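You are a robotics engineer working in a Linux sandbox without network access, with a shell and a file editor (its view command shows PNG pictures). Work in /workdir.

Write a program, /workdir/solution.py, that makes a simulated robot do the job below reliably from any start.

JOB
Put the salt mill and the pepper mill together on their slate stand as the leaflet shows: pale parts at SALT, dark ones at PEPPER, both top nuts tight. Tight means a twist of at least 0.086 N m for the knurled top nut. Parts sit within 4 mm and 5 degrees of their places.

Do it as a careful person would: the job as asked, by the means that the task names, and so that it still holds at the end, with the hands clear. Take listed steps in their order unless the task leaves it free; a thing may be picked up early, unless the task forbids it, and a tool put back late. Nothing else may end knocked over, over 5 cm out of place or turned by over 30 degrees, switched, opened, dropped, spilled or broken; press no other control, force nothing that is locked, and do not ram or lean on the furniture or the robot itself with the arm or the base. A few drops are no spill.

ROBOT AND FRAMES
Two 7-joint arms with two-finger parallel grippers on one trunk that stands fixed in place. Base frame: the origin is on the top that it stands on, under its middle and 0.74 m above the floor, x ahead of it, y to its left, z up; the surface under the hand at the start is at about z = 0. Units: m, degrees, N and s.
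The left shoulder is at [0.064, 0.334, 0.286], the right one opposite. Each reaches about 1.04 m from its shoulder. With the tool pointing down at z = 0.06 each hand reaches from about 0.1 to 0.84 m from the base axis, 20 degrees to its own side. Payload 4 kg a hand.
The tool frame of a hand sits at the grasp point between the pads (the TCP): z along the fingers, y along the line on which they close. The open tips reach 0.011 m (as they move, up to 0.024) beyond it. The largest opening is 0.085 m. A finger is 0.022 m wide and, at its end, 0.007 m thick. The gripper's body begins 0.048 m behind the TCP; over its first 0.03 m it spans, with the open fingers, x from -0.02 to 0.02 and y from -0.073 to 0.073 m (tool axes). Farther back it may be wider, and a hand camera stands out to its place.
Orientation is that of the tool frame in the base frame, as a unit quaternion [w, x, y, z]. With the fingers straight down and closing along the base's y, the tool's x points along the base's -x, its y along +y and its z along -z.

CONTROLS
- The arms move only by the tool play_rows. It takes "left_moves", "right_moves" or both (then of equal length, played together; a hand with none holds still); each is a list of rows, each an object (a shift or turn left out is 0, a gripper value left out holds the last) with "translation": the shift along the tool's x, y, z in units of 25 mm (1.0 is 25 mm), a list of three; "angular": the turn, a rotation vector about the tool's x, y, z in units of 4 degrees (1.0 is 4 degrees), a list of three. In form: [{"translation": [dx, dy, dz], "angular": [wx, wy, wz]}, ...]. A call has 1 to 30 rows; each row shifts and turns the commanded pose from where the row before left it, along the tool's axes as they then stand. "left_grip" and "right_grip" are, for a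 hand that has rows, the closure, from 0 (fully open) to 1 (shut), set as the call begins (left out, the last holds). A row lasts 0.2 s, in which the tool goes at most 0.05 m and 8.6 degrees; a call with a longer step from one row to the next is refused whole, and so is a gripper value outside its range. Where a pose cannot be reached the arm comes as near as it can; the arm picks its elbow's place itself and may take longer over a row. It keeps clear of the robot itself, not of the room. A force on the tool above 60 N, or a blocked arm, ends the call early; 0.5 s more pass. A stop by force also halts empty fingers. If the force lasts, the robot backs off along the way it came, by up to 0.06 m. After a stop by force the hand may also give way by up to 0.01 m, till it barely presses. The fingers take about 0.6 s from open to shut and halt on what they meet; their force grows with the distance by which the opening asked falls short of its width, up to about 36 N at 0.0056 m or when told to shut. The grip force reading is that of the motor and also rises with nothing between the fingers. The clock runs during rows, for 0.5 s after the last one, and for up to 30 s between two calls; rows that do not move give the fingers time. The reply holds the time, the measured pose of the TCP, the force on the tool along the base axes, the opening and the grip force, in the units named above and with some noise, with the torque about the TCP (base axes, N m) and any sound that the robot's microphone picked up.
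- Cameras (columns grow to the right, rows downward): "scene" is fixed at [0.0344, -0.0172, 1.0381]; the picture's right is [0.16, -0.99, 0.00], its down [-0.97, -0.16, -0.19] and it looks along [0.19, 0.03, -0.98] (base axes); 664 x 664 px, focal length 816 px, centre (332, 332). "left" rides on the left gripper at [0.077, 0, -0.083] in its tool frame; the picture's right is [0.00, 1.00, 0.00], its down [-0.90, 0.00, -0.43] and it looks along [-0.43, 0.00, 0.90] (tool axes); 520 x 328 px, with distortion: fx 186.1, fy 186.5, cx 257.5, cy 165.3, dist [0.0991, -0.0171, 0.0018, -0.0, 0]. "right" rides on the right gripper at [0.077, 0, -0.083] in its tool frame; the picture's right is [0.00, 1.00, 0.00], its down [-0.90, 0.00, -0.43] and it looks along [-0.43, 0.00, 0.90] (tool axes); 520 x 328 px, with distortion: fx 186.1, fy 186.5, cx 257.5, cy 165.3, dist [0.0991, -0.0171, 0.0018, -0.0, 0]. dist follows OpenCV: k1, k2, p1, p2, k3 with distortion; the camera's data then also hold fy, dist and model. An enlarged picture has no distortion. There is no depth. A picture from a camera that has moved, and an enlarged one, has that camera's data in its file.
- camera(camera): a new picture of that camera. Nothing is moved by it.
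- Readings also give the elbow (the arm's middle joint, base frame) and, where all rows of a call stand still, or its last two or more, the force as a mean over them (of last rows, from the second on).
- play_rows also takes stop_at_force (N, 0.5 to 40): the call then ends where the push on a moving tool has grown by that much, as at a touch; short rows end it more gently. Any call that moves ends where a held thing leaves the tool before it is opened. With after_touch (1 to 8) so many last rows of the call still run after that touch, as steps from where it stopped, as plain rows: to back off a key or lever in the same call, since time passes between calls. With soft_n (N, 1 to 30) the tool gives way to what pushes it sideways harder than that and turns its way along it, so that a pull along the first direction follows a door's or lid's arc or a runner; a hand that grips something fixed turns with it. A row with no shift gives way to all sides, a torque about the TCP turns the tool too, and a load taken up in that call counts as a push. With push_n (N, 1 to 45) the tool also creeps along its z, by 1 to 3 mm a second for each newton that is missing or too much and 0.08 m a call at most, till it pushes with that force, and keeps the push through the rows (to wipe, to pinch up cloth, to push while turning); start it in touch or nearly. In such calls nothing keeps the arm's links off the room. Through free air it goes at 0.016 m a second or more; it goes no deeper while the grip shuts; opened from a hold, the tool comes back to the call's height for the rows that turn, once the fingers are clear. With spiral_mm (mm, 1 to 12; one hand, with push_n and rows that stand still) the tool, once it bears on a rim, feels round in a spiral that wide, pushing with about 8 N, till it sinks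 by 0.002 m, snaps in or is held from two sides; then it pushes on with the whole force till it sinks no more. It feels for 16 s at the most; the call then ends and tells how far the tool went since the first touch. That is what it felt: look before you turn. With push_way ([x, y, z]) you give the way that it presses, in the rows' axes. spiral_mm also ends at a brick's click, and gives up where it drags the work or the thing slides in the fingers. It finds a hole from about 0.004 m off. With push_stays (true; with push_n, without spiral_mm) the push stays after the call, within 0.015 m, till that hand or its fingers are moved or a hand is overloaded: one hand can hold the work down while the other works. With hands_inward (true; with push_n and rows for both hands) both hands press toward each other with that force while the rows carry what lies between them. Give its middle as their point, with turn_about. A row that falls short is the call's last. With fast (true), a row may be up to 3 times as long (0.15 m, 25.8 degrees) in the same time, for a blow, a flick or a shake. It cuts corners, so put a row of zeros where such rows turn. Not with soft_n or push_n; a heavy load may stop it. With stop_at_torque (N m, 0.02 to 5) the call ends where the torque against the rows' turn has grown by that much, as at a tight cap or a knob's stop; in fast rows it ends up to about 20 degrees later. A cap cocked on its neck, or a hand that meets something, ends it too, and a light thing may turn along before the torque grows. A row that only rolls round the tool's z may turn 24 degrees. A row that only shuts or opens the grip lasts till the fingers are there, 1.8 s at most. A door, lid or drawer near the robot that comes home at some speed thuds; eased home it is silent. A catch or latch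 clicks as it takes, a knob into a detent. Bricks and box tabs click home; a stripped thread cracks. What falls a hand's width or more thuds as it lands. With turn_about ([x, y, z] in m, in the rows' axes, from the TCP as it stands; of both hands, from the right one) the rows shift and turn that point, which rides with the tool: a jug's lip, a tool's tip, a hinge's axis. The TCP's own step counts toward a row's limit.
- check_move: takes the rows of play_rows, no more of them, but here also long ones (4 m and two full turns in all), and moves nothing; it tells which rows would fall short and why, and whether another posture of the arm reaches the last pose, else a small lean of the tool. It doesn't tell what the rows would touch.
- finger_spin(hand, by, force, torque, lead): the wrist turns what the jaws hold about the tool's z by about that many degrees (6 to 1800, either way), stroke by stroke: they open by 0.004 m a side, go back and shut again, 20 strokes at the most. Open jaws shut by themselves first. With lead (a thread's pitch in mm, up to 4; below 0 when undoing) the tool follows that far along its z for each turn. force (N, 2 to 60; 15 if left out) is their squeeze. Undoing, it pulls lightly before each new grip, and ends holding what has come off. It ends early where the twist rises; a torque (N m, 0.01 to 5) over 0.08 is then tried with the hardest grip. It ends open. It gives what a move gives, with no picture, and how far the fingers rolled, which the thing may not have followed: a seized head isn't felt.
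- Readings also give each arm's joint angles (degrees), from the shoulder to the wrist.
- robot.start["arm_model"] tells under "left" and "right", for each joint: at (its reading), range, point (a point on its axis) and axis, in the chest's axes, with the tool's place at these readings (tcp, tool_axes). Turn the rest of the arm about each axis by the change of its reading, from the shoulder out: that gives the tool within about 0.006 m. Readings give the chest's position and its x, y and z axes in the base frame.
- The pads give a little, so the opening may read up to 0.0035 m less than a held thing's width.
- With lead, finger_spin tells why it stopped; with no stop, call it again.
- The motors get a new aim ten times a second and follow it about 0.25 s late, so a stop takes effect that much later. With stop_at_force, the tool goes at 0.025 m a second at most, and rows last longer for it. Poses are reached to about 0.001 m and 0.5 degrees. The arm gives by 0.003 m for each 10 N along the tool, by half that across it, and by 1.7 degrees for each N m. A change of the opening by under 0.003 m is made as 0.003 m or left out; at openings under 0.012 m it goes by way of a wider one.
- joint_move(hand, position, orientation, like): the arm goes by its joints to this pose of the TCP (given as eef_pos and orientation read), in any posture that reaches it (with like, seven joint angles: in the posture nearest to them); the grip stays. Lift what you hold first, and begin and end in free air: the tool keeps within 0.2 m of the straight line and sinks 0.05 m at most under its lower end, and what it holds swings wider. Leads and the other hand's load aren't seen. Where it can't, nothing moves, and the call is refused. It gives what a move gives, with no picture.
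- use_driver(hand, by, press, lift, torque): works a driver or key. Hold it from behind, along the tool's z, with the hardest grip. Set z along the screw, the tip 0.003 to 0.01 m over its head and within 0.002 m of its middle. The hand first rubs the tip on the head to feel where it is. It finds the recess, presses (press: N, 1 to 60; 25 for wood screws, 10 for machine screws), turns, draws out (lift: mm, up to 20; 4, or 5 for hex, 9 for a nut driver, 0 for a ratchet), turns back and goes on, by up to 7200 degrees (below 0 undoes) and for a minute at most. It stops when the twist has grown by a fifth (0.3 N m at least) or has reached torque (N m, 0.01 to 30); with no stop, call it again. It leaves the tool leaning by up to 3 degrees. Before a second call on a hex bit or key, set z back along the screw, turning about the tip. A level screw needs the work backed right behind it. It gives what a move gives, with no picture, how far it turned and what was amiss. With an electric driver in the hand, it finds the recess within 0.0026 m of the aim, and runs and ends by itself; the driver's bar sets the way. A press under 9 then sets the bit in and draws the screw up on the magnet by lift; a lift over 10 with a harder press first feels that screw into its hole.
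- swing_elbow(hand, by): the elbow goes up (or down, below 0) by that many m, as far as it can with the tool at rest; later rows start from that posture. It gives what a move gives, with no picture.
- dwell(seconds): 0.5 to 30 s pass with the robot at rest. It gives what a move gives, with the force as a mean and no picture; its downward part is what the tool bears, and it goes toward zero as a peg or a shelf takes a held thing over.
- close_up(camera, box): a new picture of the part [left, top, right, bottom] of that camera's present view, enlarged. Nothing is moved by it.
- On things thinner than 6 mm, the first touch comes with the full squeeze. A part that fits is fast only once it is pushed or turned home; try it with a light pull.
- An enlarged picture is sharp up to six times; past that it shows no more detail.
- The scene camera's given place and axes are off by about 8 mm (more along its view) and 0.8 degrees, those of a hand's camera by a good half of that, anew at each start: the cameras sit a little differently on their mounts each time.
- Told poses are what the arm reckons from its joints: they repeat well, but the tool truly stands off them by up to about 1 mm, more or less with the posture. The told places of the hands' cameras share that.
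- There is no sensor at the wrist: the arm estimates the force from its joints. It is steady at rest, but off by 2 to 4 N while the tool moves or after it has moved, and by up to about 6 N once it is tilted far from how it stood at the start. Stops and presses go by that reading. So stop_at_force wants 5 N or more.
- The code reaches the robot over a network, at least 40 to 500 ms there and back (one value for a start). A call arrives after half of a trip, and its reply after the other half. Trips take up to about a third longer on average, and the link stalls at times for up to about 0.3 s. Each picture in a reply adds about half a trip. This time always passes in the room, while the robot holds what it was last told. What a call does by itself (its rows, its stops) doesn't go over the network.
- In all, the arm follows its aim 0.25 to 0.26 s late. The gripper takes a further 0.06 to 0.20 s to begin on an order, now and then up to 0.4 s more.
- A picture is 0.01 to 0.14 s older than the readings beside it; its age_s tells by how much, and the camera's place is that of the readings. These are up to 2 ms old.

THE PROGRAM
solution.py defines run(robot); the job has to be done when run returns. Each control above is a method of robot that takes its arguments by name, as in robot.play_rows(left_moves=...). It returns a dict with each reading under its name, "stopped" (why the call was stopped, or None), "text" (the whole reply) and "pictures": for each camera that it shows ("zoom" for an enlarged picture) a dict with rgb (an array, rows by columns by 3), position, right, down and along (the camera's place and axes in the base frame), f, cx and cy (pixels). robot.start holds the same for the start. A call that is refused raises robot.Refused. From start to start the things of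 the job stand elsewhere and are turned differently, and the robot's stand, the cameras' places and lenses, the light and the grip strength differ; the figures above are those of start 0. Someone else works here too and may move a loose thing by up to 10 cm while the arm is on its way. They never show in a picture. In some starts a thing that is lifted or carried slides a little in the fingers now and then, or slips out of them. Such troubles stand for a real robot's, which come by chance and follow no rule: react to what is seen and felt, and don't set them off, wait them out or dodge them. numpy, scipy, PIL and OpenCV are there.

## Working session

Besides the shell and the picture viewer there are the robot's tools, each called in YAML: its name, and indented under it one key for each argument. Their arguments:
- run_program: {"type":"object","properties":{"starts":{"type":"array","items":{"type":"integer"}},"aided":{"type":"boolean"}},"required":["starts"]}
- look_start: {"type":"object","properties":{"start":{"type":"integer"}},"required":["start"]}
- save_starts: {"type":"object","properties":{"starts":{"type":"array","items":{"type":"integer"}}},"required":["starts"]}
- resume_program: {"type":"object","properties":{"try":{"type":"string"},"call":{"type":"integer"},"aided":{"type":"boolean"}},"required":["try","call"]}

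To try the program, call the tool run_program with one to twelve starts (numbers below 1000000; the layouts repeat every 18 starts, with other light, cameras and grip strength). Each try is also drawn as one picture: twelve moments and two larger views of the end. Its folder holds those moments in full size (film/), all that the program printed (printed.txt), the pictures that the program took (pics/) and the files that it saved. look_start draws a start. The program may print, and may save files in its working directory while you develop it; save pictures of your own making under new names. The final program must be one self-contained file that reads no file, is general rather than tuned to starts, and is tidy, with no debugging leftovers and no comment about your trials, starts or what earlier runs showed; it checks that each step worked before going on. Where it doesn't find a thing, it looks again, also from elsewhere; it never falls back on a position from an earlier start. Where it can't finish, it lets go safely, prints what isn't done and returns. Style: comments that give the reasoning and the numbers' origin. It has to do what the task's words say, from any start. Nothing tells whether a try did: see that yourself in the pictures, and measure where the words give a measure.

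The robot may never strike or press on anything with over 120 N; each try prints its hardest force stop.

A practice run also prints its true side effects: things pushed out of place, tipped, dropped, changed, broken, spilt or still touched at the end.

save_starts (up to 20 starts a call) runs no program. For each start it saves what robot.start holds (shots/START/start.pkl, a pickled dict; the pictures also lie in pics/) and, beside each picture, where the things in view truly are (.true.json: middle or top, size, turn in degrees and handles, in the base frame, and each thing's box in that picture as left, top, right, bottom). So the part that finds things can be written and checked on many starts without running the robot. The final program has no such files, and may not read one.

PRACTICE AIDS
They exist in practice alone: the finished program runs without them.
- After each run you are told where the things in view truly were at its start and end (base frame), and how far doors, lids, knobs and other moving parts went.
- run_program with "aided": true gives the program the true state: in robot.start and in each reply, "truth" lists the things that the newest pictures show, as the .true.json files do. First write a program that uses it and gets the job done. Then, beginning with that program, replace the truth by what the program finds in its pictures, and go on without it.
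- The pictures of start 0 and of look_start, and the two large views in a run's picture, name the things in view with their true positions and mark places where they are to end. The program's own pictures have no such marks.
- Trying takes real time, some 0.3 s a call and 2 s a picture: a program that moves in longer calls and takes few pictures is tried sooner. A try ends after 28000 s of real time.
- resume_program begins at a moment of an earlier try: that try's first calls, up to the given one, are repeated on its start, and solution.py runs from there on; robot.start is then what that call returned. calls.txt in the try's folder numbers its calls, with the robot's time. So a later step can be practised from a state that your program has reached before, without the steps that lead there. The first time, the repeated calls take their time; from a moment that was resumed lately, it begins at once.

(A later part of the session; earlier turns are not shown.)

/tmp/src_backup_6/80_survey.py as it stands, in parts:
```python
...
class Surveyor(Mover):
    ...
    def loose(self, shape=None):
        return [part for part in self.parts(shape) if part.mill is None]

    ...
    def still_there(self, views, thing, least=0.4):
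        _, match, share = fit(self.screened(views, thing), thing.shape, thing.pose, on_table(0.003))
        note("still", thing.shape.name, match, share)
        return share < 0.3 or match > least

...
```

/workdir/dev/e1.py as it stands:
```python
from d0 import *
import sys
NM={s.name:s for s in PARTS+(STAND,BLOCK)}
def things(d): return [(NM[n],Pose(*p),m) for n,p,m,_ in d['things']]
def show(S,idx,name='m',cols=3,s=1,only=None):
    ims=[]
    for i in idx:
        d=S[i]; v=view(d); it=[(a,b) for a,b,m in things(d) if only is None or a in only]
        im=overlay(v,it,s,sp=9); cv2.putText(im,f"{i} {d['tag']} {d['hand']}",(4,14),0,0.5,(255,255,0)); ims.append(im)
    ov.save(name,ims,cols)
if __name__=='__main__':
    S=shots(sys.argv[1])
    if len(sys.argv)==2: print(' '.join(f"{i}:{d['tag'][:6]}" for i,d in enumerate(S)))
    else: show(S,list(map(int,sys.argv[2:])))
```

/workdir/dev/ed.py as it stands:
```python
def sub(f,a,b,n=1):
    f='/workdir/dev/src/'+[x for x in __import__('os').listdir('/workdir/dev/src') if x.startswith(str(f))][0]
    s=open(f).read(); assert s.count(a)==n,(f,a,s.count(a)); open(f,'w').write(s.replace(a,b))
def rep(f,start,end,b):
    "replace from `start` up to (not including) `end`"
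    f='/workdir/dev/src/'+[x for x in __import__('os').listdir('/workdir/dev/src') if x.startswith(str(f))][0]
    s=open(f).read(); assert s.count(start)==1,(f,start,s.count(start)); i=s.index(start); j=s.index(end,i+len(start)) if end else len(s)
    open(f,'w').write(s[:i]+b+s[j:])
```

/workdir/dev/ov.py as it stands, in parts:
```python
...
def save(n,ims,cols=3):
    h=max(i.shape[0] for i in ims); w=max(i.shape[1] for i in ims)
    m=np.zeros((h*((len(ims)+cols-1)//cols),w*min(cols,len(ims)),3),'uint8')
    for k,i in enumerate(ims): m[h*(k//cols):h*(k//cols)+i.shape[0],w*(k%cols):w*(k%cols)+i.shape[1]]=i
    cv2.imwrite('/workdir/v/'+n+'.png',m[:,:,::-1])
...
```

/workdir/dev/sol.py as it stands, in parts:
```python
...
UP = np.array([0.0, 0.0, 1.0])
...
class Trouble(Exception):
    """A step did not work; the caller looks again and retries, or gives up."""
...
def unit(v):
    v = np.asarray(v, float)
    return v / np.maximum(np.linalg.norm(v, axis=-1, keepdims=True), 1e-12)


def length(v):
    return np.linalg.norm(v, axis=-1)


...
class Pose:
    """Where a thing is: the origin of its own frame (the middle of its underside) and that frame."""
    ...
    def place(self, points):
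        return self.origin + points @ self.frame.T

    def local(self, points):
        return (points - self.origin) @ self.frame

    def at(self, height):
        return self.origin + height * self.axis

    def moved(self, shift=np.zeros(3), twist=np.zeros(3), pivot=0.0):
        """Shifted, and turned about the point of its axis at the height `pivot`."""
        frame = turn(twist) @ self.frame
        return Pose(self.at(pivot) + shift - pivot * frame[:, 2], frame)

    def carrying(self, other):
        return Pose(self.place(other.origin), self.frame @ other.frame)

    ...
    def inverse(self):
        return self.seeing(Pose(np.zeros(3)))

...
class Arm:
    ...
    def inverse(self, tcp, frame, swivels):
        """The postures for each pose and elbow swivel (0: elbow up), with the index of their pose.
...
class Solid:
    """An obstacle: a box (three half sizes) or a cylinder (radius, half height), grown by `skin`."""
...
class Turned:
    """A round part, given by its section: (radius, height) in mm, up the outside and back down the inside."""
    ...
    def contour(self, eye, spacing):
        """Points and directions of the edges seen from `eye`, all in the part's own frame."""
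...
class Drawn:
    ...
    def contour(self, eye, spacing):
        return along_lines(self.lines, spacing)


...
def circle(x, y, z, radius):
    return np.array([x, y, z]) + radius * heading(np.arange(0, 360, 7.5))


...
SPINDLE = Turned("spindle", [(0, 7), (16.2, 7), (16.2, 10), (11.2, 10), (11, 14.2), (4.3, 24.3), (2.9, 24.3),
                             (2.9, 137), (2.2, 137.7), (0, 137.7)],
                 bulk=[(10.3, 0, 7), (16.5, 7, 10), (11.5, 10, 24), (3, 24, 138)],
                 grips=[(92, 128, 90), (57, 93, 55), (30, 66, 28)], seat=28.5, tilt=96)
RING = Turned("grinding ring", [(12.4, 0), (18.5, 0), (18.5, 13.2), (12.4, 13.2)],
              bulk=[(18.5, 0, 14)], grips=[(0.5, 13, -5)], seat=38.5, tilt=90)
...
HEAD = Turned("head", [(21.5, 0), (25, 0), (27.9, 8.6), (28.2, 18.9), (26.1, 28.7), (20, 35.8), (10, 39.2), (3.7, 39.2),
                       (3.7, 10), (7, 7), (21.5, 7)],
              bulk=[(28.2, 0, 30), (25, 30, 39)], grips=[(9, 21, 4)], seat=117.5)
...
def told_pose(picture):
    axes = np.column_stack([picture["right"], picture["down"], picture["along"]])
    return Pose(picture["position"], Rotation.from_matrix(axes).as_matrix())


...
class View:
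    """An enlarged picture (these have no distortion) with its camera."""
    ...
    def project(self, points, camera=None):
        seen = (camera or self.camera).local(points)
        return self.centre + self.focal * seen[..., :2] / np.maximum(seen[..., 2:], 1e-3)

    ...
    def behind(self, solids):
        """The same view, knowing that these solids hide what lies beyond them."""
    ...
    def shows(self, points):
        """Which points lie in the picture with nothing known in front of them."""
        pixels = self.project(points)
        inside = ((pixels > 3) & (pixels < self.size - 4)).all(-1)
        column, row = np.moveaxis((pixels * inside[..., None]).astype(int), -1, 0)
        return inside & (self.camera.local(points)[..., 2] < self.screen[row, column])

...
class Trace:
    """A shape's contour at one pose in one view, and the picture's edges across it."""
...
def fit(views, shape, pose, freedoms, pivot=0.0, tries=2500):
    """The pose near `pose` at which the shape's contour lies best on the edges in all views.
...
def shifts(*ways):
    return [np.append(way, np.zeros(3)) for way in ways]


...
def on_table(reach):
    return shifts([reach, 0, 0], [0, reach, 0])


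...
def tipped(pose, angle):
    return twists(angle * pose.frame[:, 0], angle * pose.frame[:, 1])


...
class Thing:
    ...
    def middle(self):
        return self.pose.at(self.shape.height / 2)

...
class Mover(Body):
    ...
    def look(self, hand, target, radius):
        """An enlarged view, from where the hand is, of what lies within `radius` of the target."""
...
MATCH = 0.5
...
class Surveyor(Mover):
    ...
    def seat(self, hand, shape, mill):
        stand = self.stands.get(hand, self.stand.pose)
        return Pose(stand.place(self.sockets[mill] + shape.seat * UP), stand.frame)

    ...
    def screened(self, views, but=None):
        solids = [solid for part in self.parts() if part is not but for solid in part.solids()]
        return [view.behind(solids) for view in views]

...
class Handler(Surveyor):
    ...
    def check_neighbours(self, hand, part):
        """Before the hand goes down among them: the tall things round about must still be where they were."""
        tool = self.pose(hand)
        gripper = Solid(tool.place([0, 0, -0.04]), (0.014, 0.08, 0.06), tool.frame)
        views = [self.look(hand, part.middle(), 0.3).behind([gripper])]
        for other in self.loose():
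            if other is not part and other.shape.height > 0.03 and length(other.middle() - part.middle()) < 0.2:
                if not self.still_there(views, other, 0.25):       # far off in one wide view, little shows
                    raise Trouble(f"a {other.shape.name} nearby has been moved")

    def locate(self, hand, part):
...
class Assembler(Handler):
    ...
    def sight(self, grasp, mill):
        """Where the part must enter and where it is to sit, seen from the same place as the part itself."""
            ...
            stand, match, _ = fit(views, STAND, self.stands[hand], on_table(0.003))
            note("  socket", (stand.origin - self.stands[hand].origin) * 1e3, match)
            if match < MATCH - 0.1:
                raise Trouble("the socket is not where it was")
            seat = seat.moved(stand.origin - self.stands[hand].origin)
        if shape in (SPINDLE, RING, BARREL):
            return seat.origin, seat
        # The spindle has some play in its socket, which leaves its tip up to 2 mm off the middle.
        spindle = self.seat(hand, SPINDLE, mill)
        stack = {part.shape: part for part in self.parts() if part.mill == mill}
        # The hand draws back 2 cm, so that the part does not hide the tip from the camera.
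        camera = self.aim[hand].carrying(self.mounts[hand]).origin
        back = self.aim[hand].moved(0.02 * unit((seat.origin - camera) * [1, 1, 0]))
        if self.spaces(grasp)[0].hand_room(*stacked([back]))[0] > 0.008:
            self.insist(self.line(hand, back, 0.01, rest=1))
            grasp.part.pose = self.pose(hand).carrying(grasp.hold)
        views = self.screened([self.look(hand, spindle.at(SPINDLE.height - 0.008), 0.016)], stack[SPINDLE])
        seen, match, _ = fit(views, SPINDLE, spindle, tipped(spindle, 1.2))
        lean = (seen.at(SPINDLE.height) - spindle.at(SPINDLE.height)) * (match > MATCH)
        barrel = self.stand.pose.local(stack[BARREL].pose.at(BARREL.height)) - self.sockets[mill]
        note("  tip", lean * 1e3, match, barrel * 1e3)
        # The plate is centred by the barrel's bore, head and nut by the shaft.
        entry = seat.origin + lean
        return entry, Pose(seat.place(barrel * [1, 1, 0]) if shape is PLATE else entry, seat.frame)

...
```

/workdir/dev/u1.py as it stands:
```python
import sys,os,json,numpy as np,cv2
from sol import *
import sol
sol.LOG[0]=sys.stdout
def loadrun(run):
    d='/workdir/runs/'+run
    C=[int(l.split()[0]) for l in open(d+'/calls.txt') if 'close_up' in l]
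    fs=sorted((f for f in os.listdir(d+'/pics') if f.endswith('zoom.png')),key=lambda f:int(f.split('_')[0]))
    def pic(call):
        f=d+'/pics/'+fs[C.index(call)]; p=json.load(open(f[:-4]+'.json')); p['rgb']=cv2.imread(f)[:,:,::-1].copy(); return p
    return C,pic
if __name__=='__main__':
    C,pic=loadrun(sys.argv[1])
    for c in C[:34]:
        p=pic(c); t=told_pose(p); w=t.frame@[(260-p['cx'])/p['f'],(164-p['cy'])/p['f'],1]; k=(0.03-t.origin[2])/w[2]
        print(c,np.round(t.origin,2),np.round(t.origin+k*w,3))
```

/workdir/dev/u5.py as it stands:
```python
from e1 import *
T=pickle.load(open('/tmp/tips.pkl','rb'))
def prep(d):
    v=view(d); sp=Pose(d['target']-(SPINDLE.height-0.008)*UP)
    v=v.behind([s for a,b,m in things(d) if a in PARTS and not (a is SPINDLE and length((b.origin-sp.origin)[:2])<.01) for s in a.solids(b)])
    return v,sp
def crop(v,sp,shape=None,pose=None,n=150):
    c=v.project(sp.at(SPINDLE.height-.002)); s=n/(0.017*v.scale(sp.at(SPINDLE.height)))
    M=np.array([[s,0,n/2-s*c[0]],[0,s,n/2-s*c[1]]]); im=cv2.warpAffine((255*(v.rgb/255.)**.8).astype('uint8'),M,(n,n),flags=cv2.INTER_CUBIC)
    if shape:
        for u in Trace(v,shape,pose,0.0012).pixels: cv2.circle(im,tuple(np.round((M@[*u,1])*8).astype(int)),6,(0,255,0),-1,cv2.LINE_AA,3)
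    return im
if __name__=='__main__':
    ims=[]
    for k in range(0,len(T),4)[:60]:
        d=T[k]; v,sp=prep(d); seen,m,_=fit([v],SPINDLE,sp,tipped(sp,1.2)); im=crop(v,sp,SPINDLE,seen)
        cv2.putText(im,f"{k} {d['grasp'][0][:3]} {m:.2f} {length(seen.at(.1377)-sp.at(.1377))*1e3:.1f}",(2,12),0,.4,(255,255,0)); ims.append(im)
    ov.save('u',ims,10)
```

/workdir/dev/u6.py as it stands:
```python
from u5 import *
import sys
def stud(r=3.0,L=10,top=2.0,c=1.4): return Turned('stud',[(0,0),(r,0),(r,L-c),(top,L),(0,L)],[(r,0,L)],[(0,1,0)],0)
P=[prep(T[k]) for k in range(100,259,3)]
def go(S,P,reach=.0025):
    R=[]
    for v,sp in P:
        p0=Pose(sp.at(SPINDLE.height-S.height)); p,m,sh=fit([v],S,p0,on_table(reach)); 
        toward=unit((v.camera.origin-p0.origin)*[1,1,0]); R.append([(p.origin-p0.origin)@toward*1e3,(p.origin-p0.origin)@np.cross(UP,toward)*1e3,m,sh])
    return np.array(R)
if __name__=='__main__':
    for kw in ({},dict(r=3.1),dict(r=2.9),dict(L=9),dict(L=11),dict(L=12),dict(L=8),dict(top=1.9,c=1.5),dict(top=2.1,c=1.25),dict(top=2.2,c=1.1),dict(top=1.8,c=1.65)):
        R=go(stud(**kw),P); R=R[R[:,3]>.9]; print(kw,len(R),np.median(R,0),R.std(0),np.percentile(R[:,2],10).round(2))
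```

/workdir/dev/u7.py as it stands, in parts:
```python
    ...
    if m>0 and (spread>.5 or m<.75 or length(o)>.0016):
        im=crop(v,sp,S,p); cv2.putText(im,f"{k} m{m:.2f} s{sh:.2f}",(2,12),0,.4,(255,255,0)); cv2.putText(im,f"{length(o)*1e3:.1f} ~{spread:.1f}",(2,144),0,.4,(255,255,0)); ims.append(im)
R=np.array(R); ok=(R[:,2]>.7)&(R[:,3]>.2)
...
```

View /workdir/v/u.png

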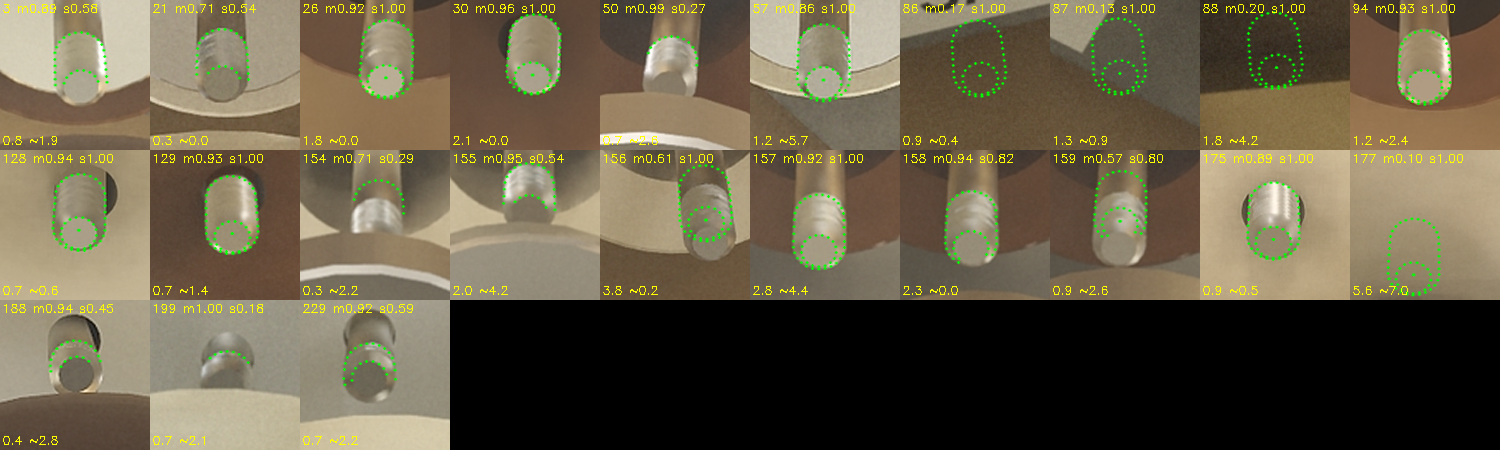

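```bash
cd /workdir/dev; cat > u8.py <<'E'
from u5 import *
from u6 import stud
S=stud(r=2.95,L=9.6); top=0.1669
rng=np.random.default_rng(0); R=[]; ims=[]
def find(v,p0):
    toward=unit((v.camera.origin-p0.origin)*[1,1,0])
    return max((fit([v],S,p0.moved(s*toward),shifts(.001*toward,.003*np.cross(UP,toward))) for s in (0,-.0015,.0015,-.003,.003)),key=lambda r:r[1])
import time; t=time.time()
for k,d in enumerate(T):
    v,sp=prep(d); p0=Pose(sp.origin*[1,1,0]+(top-S.height)*UP); toward=unit((v.camera.origin-p0.origin)*[1,1,0])
    out=[find(v,p0.moved(np.append(rng.normal(0,.0006,2),0)*(j>0))) for j in range(3)]
    p,m,sh=out[0]; o=p.origin-p0.origin; good=[q for q,mm,ss in out if mm>.75 and ss>.25]; spread=max([length(q.origin-r.origin) for q in good for r in good]+[0])*1e3
    R.append([o@toward*1e3,o@np.cross(UP,toward)*1e3,m,sh,spread,['dri','hea','top'].index(d['grasp'][0][:3]),int(d['run'][:3])])
    if m>0 and (spread>.5 or m<.8 or length(o)>.0016):
        im=crop(v,sp,S,p); cv2.putText(im,f"{k} m{m:.2f} s{sh:.2f}",(2,12),0,.4,(255,255,0)); cv2.putText(im,f"{length(o)*1e3:.1f} ~{spread:.1f}",(2,144),0,.4,(255,255,0)); ims.append(im)
print((time.time()-t)/len(T)/3)
R=np.array(R); ok=(R[:,2]>.75)&(R[:,3]>.25)
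for s in range(3):
    a=R[:,5]==s; r=R[ok&a]; print(s,a.sum(),len(r),'recent',(a&(R[:,6]>=31)).sum(),(ok&a&(R[:,6]>=31)).sum(),np.median(r[:,:5],0),r[:,:2].std(0),r[:,4].max())
print(len(ims)); ov.save('u',ims[:60],10)
E
python3 u8.py
```

```text
0.04276659804728347
0 87 75 recent 40 36 [-0.15  0.16  0.94  1.    0.02] [0.67 0.46] 0.06874668986915841
1 90 59 recent 34 29 [ 0.04 -0.02  0.91  1.    0.01] [0.64 0.43] 4.24660430794472
2 82 77 recent 37 35 [-0.08  0.13  0.93  1.    0.01] [0.61 0.42] 0.46956491571836984
21
```

View /workdir/v/u.png

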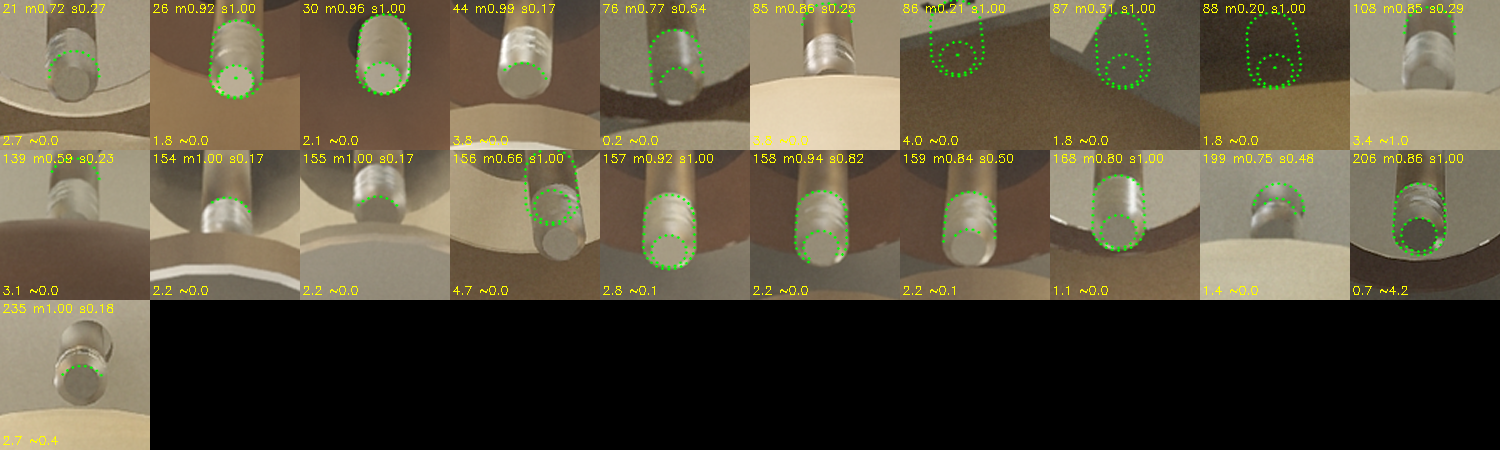

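```bash
cd /workdir/dev; sed -i 's/for s in (0,-.0015,.0015,-.003,.003)),key=lambda r:r\[1\])/for s in (0,-.0015,.0015)),key=lambda r:r[1]*(r[2]>.4))/; s/ss>.25/ss>.4/; s/R\[:,3\]>.25/R[:,3]>.4/; s/if m>0 and/if m>0 and sh>.4 and/; s/for j in range(3)\]/for j in range(5)]/' u8.py; python3 u8.py
```

```text
0.04337605515655557
0 87 77 recent 40 38 [-0.08  0.13  0.93  1.    0.02] [0.86 0.45] 5.017840871177767
1 90 58 recent 34 30 [ 0.02 -0.04  0.91  1.    0.03] [0.48 0.44] 0.5136566229365299
2 82 77 recent 37 35 [-0.08  0.13  0.93  1.    0.02] [0.61 0.42] 0.4775054632454834
22
```

View /workdir/v/u.png

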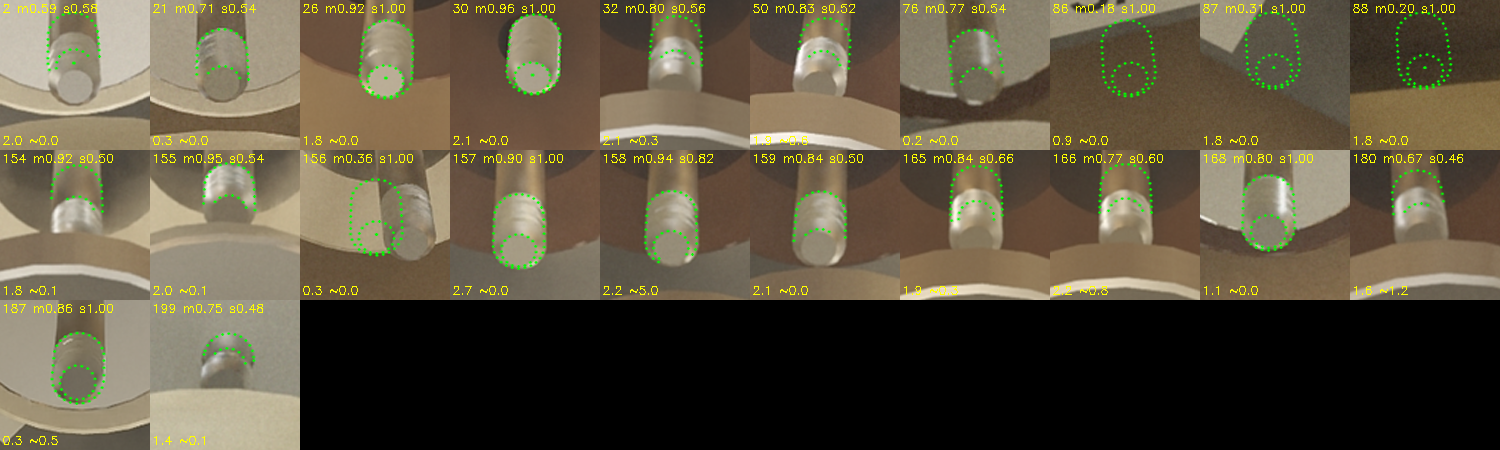

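```bash
cd /workdir/dev; cat > u9.py <<'E'
from u5 import *
from u6 import stud
S=stud(r=2.95,L=9.6); top=0.1669
rng=np.random.default_rng(0); E={}
for k,d in enumerate(T):
    if 154<=k<=159: continue
    v,sp=prep(d); p0=Pose(sp.origin*[1,1,0]+(top-S.height)*UP)
    ref,m,sh=fit([v],S,p0,on_table(.003))
    if m<.7: continue
    for j in range(4):
        sh_=np.append(rng.normal(0,.0005,2),0); q=p0.moved(sh_)
        E.setdefault('none',[]).append(length(q.origin-ref.origin))
        seen,m,_=fit([v],SPINDLE,sp.moved(sh_),tipped(sp,1.2)); E.setdefault('old',[]).append(length(((seen.at(SPINDLE.height) if m>.5 else q.origin)-ref.origin)[:2]))
        for reach in (.0015,.002,.003):
            p,m,s=fit([v],S,q,on_table(reach))
            for th in (.6,.75): E.setdefault((reach,th),[]).append(length((p if m>th else q).origin-ref.origin))
for k,e in E.items(): e=np.array(e)*1e3; print(k,len(e),[(e>t).sum() for t in (.5,1,1.5,2,3)])
E
python3 u9.py
```

```text
none 848 [np.int64(654), np.int64(325), np.int64(87), np.int64(17), np.int64(0)]
old 848 [np.int64(378), np.int64(221), np.int64(130), np.int64(88), np.int64(30)]
(0.0015, 0.6) 848 [np.int64(16), np.int64(13), np.int64(13), np.int64(7), np.int64(0)]
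(0.0015, 0.75) 848 [np.int64(19), np.int64(14), np.int64(14), np.int64(6), np.int64(0)]
(0.002, 0.6) 848 [np.int64(7), np.int64(4), np.int64(3), np.int64(3), np.int64(0)]
(0.002, 0.75) 848 [np.int64(10), np.int64(5), np.int64(4), np.int64(2), np.int64(0)]
(0.003, 0.6) 848 [np.int64(6), np.int64(2), np.int64(1), np.int64(1), np.int64(0)]
(0.003, 0.75) 848 [np.int64(8), np.int64(2), np.int64(1), np.int64(1), np.int64(0)]
```

```bash
cd /workdir/dev; cat > u10.py <<'E'
from u1 import *
import ov
C,pic=loadrun('041_start140'); p=pic(251); v=View('right',p,told_pose(p),np.zeros(6),np.array([.086,.052,0]))
mount=Pose([0.077,0,-0.083],np.column_stack([[0,1,0],unit([-.9026,0,-.4305]),unit([-.4305,0,.9026])]))
tool=v.told.carrying(mount.inverse()); print(tool.origin,tool.frame)
v=v.behind([Solid(tool.place([0,0,-0.04]),(0.014,0.08,0.06),tool.frame)])
im=cv2.resize((255*(v.rgb/255.)**.6).astype('uint8'),None,fx=2.5,fy=2.5,interpolation=cv2.INTER_CUBIC)
m=cv2.resize(np.isfinite(v.screen).astype('uint8'),None,fx=2.5,fy=2.5); cv2.drawContours(im,cv2.findContours(m,0,1)[0],-1,(255,0,0),1)
h=Pose([.135,.175,0]); t=Trace(v,HEAD,h); print(t.share,fit([v],HEAD,h,on_table(.003))[1:])
for u in v.project(h.place(HEAD.contour(h.local(v.camera.origin),.003)[0])): cv2.circle(im,tuple(np.round(u*2.5).astype(int)),1,(0,255,0),-1)
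ov.save('u',[im])
E
python3 u10.py; sed -n 20,62p src/70_mover.py | grep -v "note("; sed -n 12,40p src/85_grasp.py; grep -n "def find_standing_parts" -A42 src/80_survey.py | grep -v "note("
```

```text
[0.08641935 0.0521471  0.08791345] [[-0.87573242 -0.25720816 -0.40857886]
 [-0.23240264  0.96635475 -0.11021571]
 [ 0.4231805  -0.00156466 -0.90604405]]
0.8289473684210527 (np.float64(0.24684335341815528), np.float64(0.8333333333333334))
    def __init__(self, hand, q, pose, index, cost):
        self.hand, self.q, self.pose, self.index, self.cost = hand, q, pose, index, cost


class Mover(Body):
    """Takes the hands from place to place, clear of all that is known."""

    def __init__(self, robot):
        super().__init__(robot)
        self.things, self.bounds = [], []
        self.errors = {hand: np.zeros(6) for hand in HANDS}
        self.mounts = {hand: self.pose(hand).seeing(told_pose(robot.start["pictures"][hand])) for hand in HANDS}
        self.parked, self.berths = set(), {}        # the hands that are parked; where each arm was when last parked
        self.trails = {hand: [] for hand in HANDS}  # the ways that each arm has gone since then

    def thing_solids(self, but=None):
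        return [solid for thing in self.things if thing is not but for solid in thing.solids()]

    def space(self, hand, opening=None, held=None, hold=None, later=False):
        """The room for one hand; `held` is a thing in it at the pose `hold`. `later` counts the other arm as parked."""
        other = self.berths[OTHER[hand]] if later else self.solids(OTHER[hand])
        return Space(self.arms[hand], TRUNK + self.bounds + self.thing_solids(held) + other,
                     self.opening(hand) if opening is None else opening, held.shape.balls(hold) if hold else ())

    def options(self, hand, space, tcps, frames, costs=0.0, drop=0.0, below=None):
        """Ways to hold the tool at the poses and to go `drop` straight down from them (in the space `below`).

        Costs count like degrees of joint travel. The cheapest way comes first.
        """
        arm, below = self.arms[hand], below or space
        tcps, costs = np.broadcast_to(tcps, (len(frames), 3)), np.broadcast_to(costs, len(frames))
        room = space.way_room(tcps, frames, drop, below)
        fine = np.flatnonzero(room)
        if not len(fine):
            return []
        q, index = arm.inverse(tcps[fine], frames[fine], np.arange(-75, 76, 15))
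        index, keep = fine[index], (arm.slack(q) > MARGIN) & arm.usual(q)
        q, index = q[keep], index[keep]
        slack, links = arm.slack(q), space.link_room(q)
        keep = links > 0.01
        if drop:
            way = [tcps[index] - depth * UP for depth in np.linspace(0, drop, int(drop / 0.03) + 2)[1:]]
            postures, free = below.follow(q, way, [frames[index]] * len(way))
# Ways to grasp, from the surest to those for tight places: whether something may hide the part from the hand's camera,
# how much wider than the part the fingers open, how far the pads are set off sideways, and how far they may reach past
# the middle of what they hold.
DEEP, SHALLOW = 0.022, 0.006
MANNERS = [(blind, 0.024, 0, DEEP) for blind in (False, True)] + [
    (True, play, aside, depth) for play, depth in ((0.012, DEEP), (0.008, SHALLOW)) for aside in (0, 0.007, -0.007)]


def hold_for(shape, grip, slant, limits, offset, depth):
    """The part's pose in the tool frame, with the tool at `slant` to its axis; None if the pads cannot hold it so.

    Of the pads, 22 by 37 mm, as much as possible lies on the band `grip`. `limits` are pairs of a direction in the
    part's frame and how far that way from the part's origin the pads may reach.
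    """
    frame, middle, band = tool_frame(0, slant), grip[:2].mean(), np.linspace(grip[0], grip[1], 11)[:, None]
    asides = [offset] if offset else np.arange(-9, 9.1, 0.5) / 1000
    aside, deep = combinations(asides, np.arange(-0.002, depth + 1e-4, 0.0005))
    across, along = aside + (band - middle) * frame[2, 0], deep - (band - middle) * frame[2, 2]
    margin = np.minimum(np.minimum(along, 0.037 - along), 0.011 - np.abs(across))
    quality = np.clip(margin / 0.005, 0, 1).mean(0) - 2 * np.abs(deep - 0.016) - 2 * np.abs(aside)
    fine = margin.max(0) > 0.003
    for way, room in limits:
        x, _, z = way @ frame
        fine &= middle * way[2] + 0.011 * abs(x) - aside * x + deep * z <= room + 1e-6
    if not fine.any():
        return None
    best = np.argmax(quality + 9 * fine)
    return Pose(middle * UP - frame @ [aside[best], 0, fingertip(shape.width(grip)) - deep[best]], frame).inverse()

228:    def find_standing_parts(self, views):
229-        """Forgets the parts that have gone from their places, and adds those that plainly stand on the table."""
230-        first = not self.parts()
231-        for part in [part for part in self.loose() if not self.still_there(views, part)]:
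232-            self.things.remove(part)
233-        # Large parts come first, since their rims and holes could pass for the small ones.
234-        for shape in (BARREL, HEAD, SPINDLE, RING, PLATE, NUT) if first else ():
235-            clear, spots = self.screened(views), self.spots(shape, LAID_OUT, 0.003)
236-            for _, pose in scan(clear, shape, spots[spots[:, 2] == 0], 0.003, spun([0]), 2):
237-                pose, match, _ = fit(clear, shape, pose, on_table(0.004))
239-                if match > MATCH:
240-                    self.add_part(clear, shape, pose, 0.07)         # it was laid out by a hand
241-
242-    def find_other_part(self, views, shape):
243-        """A part that has been moved or has fallen may lie any way, so each likely place is looked at closely."""
244-        step, tried, looks = np.clip(shape.extent / 4, 0.004, 0.006), [], 0
245-        spots = self.spots(shape, STRAYED, step)
246-        # Clear cases come first. Far out there are many look-alikes, so that a second pass gets to other places.
247-        for near, least in ((True, MATCH), (False, MATCH), (False, MATCH), (True, 0.3), (False, 0.4)):
248-            if len(self.parts(shape)) == 2 or looks == 5:
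249-                return
250-            chosen = spots[(np.abs(spots - self.stand.pose.origin)[:, :2] < LAID_OUT).all(1) == near]
251-            likely = likely_poses(self.screened(views), shape, chosen, step, 3 if near else 6)
252-            for match, pose in self.possible(shape, likely):
253-                middle = pose.at(shape.height / 2)
254-                wanted = len(self.parts(shape)) < 2 and looks < 5 and match > least
255-                if wanted and all(length(middle - place) > 0.025 for place in tried):
257-                    tried.append(middle)
258-                    spots = spots[length((spots - middle)[:, :2]) > 0.015]
259-                    if near or self.is_new(shape, middle, match):
260-                        looks += 1
261-                        self.inspect(shape, pose)
262-
263-    def is_new(self, shape, middle, match):
264-        """Whether the first pictures show that place with nothing so like the part; else it is some other thing."""
265-        views = [view for view in self.first_views if view.shows(middle)]
266-        before = likely_poses(views, shape, self.spots_round(shape, middle), 0.003, 1) if views else [(1.0, None)]
268-        return all(old < match - 0.25 for old, _ in before)
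269-
270-    def spots_round(self, shape, middle):
```

View /workdir/v/u.png

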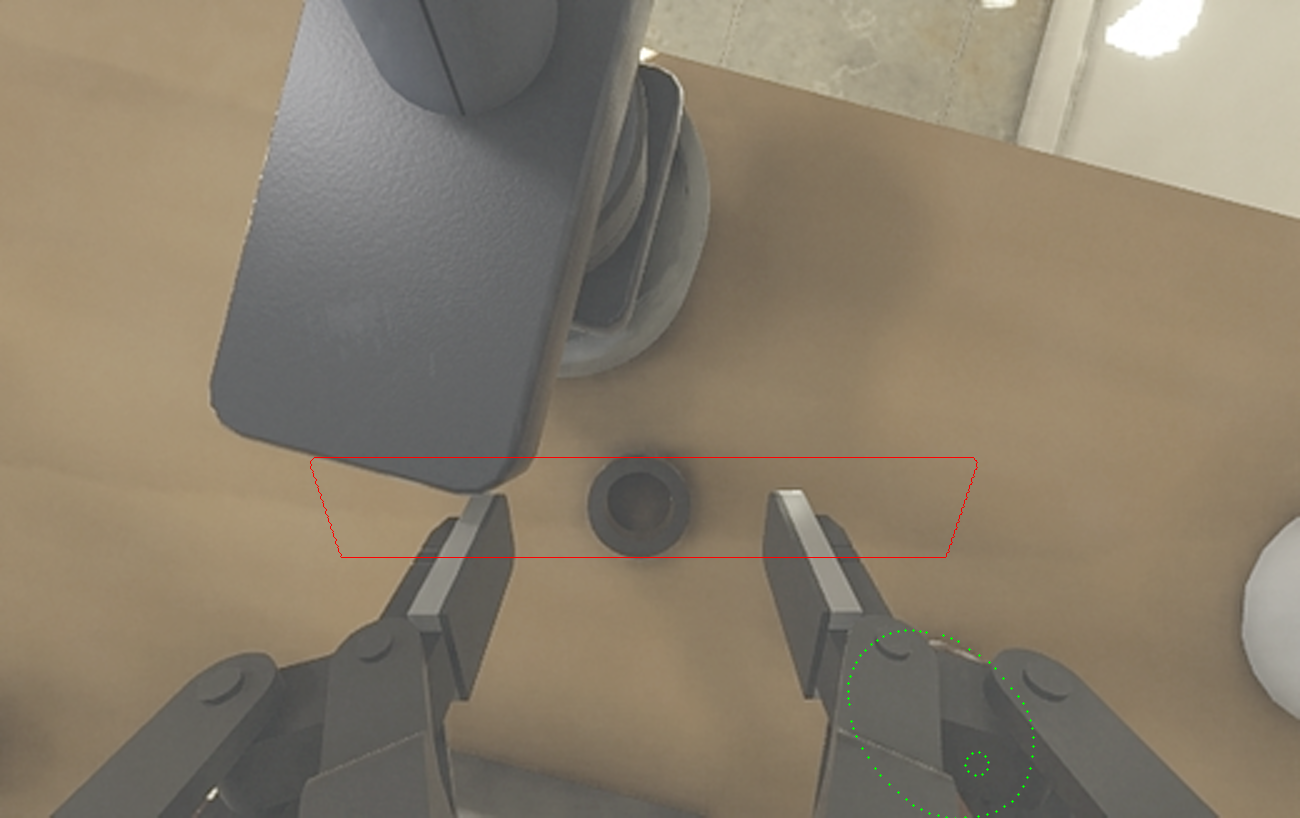

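```bash
cd /workdir/dev; grep -n "class Thing" -A16 src/*.py | cut -c1-150; PYTHONPATH=. python3 - <<'E'
from ed import *
sub(50,'''RING = Turned("grinding ring"''','''# The spindle's threaded end by itself: unlike the long shaft's sides, its rims place the tip along the line of sight.
STUD = Turned("threaded end", [(0, 0), (2.95, 0), (2.95, 8.2), (2, 9.6), (0, 9.6)], bulk=[], grips=[], seat=157.3)
RING = Turned("grinding ring"''')
sub(90,'spindle = self.seat(hand, SPINDLE, mill)','stud = self.seat(hand, STUD, mill)')
sub(90,'''        views = self.screened([self.look(hand, spindle.at(SPINDLE.height - 0.008), 0.016)], stack[SPINDLE])
        seen, match, _ = fit(views, SPINDLE, spindle, tipped(spindle, 1.2))
        lean = (seen.at(SPINDLE.height) - spindle.at(SPINDLE.height)) * (match > MATCH)
''','''        views = self.screened([self.look(hand, stud.origin, 0.016)], stack[SPINDLE])
        seen, match, _ = fit(views, STUD, stud, on_table(0.003))
        lean = (seen.origin - stud.origin) * (match > MATCH + 0.1)
''')
E
grep -n "tipped(" src/*.py
```

```text
src/70_mover.py:3:class Thing:
src/70_mover.py-4-    def __init__(self, shape, pose, shade=0.0):
src/70_mover.py-5-        self.shape, self.pose, self.shade = shape, pose, shade
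src/70_mover.py-6-        self.mill = None                # for a part: the mill in which it is seated
src/70_mover.py-7-        self.seen_by = None             # the hand that has looked at it closely
src/70_mover.py-8-
src/70_mover.py-9-    def middle(self):
src/70_mover.py-10-        return self.pose.at(self.shape.height / 2)
src/70_mover.py-11-
src/70_mover.py-12-    def solids(self):
src/70_mover.py-13-        # A seated part is set 4 mm low like the stand, since the fingers bring the next one down almost to its top.
src/70_mover.py-14-        return self.shape.solids(self.pose.raised(-0.004) if self.mill and self.shape is not SPINDLE else self.pose)
src/70_mover.py-15-
src/70_mover.py-16-
src/70_mover.py-17-class Option:
src/70_mover.py-18-    """A posture of one arm with the tool's pose in it, the number of that pose among those offered, and a cost."""
src/70_mover.py-19-
src/60_vision.py:226:def tipped(pose, angle):
src/65_scan.py:105:    fitted = [fit(views, shape, pose, anywhere(1.2 * step) + tipped(pose, 0.7 * angle), shape.height / 2)
src/80_survey.py:294:        expected, match, share = fit(views, shape, pose, anywhere(0.004) + tipped(pose, 4), shape.height / 2)
```

```bash
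cd /workdir/dev; PYTHONPATH=. python3 - <<'E'
from ed import *
sub(70,'''        self.seen_by = None             # the hand that has looked at it closely
''','''        self.seen_by = None             # the hand that has looked at it closely
        self.missed = False             # whether it has been looked for in vain from above a neighbour
''')
sub(85,'''        gripper = Solid(tool.place([0, 0, -0.04]), (0.014, 0.08, 0.06), tool.frame)
        views = [self.look(hand, part.middle(), 0.3).behind([gripper])]
        for other in self.loose():
            if other is not part and other.shape.height > 0.03 and length(other.middle() - part.middle()) < 0.2:
                if not self.still_there(views, other, 0.25):       # far off in one wide view, little shows
                    raise Trouble(f"a {other.shape.name} nearby has been moved")
''','''        # The fingers and their links, as far as they lie in front of the camera.
        gripper = Solid(tool.place([0, 0, -0.025]), (0.014, 0.08, 0.047), tool.frame)
        views = [self.look(hand, part.middle(), 0.3).behind([gripper])]
        for other in self.loose():
            # Far off in one wide view, little shows. One that was missed before, and is still known, was in its place.
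            if (other is not part and other.shape.height > 0.03 and length(other.middle() - part.middle()) < 0.2
                    and not other.missed and not self.still_there(views, other, 0.25)):
                other.missed = True
                raise Trouble(f"a {other.shape.name} nearby does not show in its place")
''')
E
python3 build.py -; sed -i 's/\[0,0,-0.04\]),(0.014,0.08,0.06)/[0,0,-0.025]),(0.014,0.08,0.047)/' u10.py; python3 u10.py; sed -n 268,314p src/80_survey.py | grep -v "note("; grep -n "def add_part" -A22 src/80_survey.py; cat f3.py | head -20
```

```text
[0.08641935 0.0521471  0.08791345] [[-0.87573242 -0.25720816 -0.40857886]
 [-0.23240264  0.96635475 -0.11021571]
 [ 0.4231805  -0.00156466 -0.90604405]]
0.0 (0.0, 0.0)
        return all(old < match - 0.25 for old, _ in before)

    def spots_round(self, shape, middle):
        spots = self.spots(shape, STRAYED, 0.003)
        return spots[length((spots - middle)[:, :2]) < 0.018]

    def possible(self, shape, likely):
        """Leaves out the poses that reach into the robot, or that are only a second reading of a known part."""
        def free(pose):
            others = self.loose() if self.shaft_of(Thing(shape, pose)) else self.parts()
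            solids = [solid for part in others for solid in part.solids()] + self.fixed
            # The solids are up to 4 mm larger than what they cover, and a part may lean on them.
            return (gap(solids, pose.at(shape.height / 2)[None, None], 0.006)[0] > 0
                    and gap(solids, shape.balls(pose)[None, :, :3], -0.004)[0] > 0)

        return [(match, pose) for match, pose in likely if free(pose)]

    def inspect(self, shape, pose):
        """Looks closely at where a part is thought to be; one that is there, in any pose, is added to the things."""
        middle, guess = pose.at(shape.height / 2), Thing(shape, pose)
        self.things.append(guess)
        try:
            views = self.screened(self.views_of(middle, shape.extent + 0.02), guess)
        finally:
            self.things.remove(guess)
        likely = likely_poses(views, shape, self.spots_round(shape, middle), 0.003, 1)
        expected, match, share = fit(views, shape, pose, anywhere(0.004) + tipped(pose, 4), shape.height / 2)
        likely = best_first(self.possible(shape, likely + [(match * min(1, 2 * share) + 0.02, expected)]))
             [(round(angle_between(p.axis, UP)), round(float(m), 2)) for m, p in likely[:5]])
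        # From so near a part gives 0.63 or more, and a mere look-alike must not be taken.
        found = bool(likely) and likely[0][0] > MATCH + 0.05
        if found:
            self.add_part(views, shape, likely[0][1], 0.006)        # it may have rolled up against a wall
            self.things[-1].seen_by = views[0].hand
            self.fence()
        return found


def levelled(shape, pose):
    """The same place in a frame whose y is level; a part that stands within 2 degrees of upright counts as upright."""
    axis = pose.axis if angle_between(pose.axis, UP) > 2 else UP
    if shape is RING and axis[2] < 0:           # it is the same either way up
        axis = -axis
    return Pose(pose.at(shape.height / 2) - shape.height / 2 * axis, frame_about(axis))


219:    def add_part(self, views, shape, pose, room):
220-        """`room` is how far beyond the part there is taken to be no wall."""
221-        part = Thing(shape, levelled(shape, pose), shade(views, shape, pose))
222-        self.things.append(part)
223-        right, left = self.sides or self.stand.pose.origin[1] + np.array([-0.25, 0.25])
224-        self.sides = min(right, part.middle()[1] - 0.06), max(left, part.middle()[1] + 0.06)
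225-        corners = np.vstack([solid.corners() for solid in part.solids()])
226-        self.walls = np.maximum(self.walls, (corners @ OUTWARD.T).max(0) + room)
227-
228-    def find_standing_parts(self, views):
229-        """Forgets the parts that have gone from their places, and adds those that plainly stand on the table."""
230-        first = not self.parts()
231-        for part in [part for part in self.loose() if not self.still_there(views, part)]:
232-            self.things.remove(part)
233-        # Large parts come first, since their rims and holes could pass for the small ones.
234-        for shape in (BARREL, HEAD, SPINDLE, RING, PLATE, NUT) if first else ():
235-            clear, spots = self.screened(views), self.spots(shape, LAID_OUT, 0.003)
236-            for _, pose in scan(clear, shape, spots[spots[:, 2] == 0], 0.003, spun([0]), 2):
237-                pose, match, _ = fit(clear, shape, pose, on_table(0.004))
238-                note("found", shape.name, pose.origin * 1e3, match)
239-                if match > MATCH:
240-                    self.add_part(clear, shape, pose, 0.07)         # it was laid out by a hand
241-
"whole job on the kinematic stand-in, vision mocked"
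import sys,time,os
os.environ['OMP_NUM_THREADS']='1'
import sol
from fake import *
SH={'spindle':SPINDLE,'ring':RING,'barrel':BARREL,'plate':PLATE,'head':HEAD,'nut':NUT}
sol.fit=lambda views,shape,pose,*a,**k:(pose,0.8,1.0)
sol.foot_scores=lambda v,p:np.eye(90)[17]
VERB=os.environ.get('V')
if not VERB: sol.note=lambda *a:None
class F(Fake):
    def __init__(s,n): super().__init__(n); s.now['stopped']=None; s.spins=0
    def play_rows(s,**k):
        r=super().play_rows(**k)
        for h in HANDS:
            if k.get(h+'_grip')==1 and s.job.grasp: s.now[h+'_opening']=s.job.grasp.width-0.001
        return {**s.now,'stopped':None}
    def finger_spin(s,hand,**k):
        s.spins+=1
        return {**s.now,'stopped':'twist' if s.spins%4 in(3,0) else None,'fingers rolled':2 if s.spins%4==0 else 900}
```

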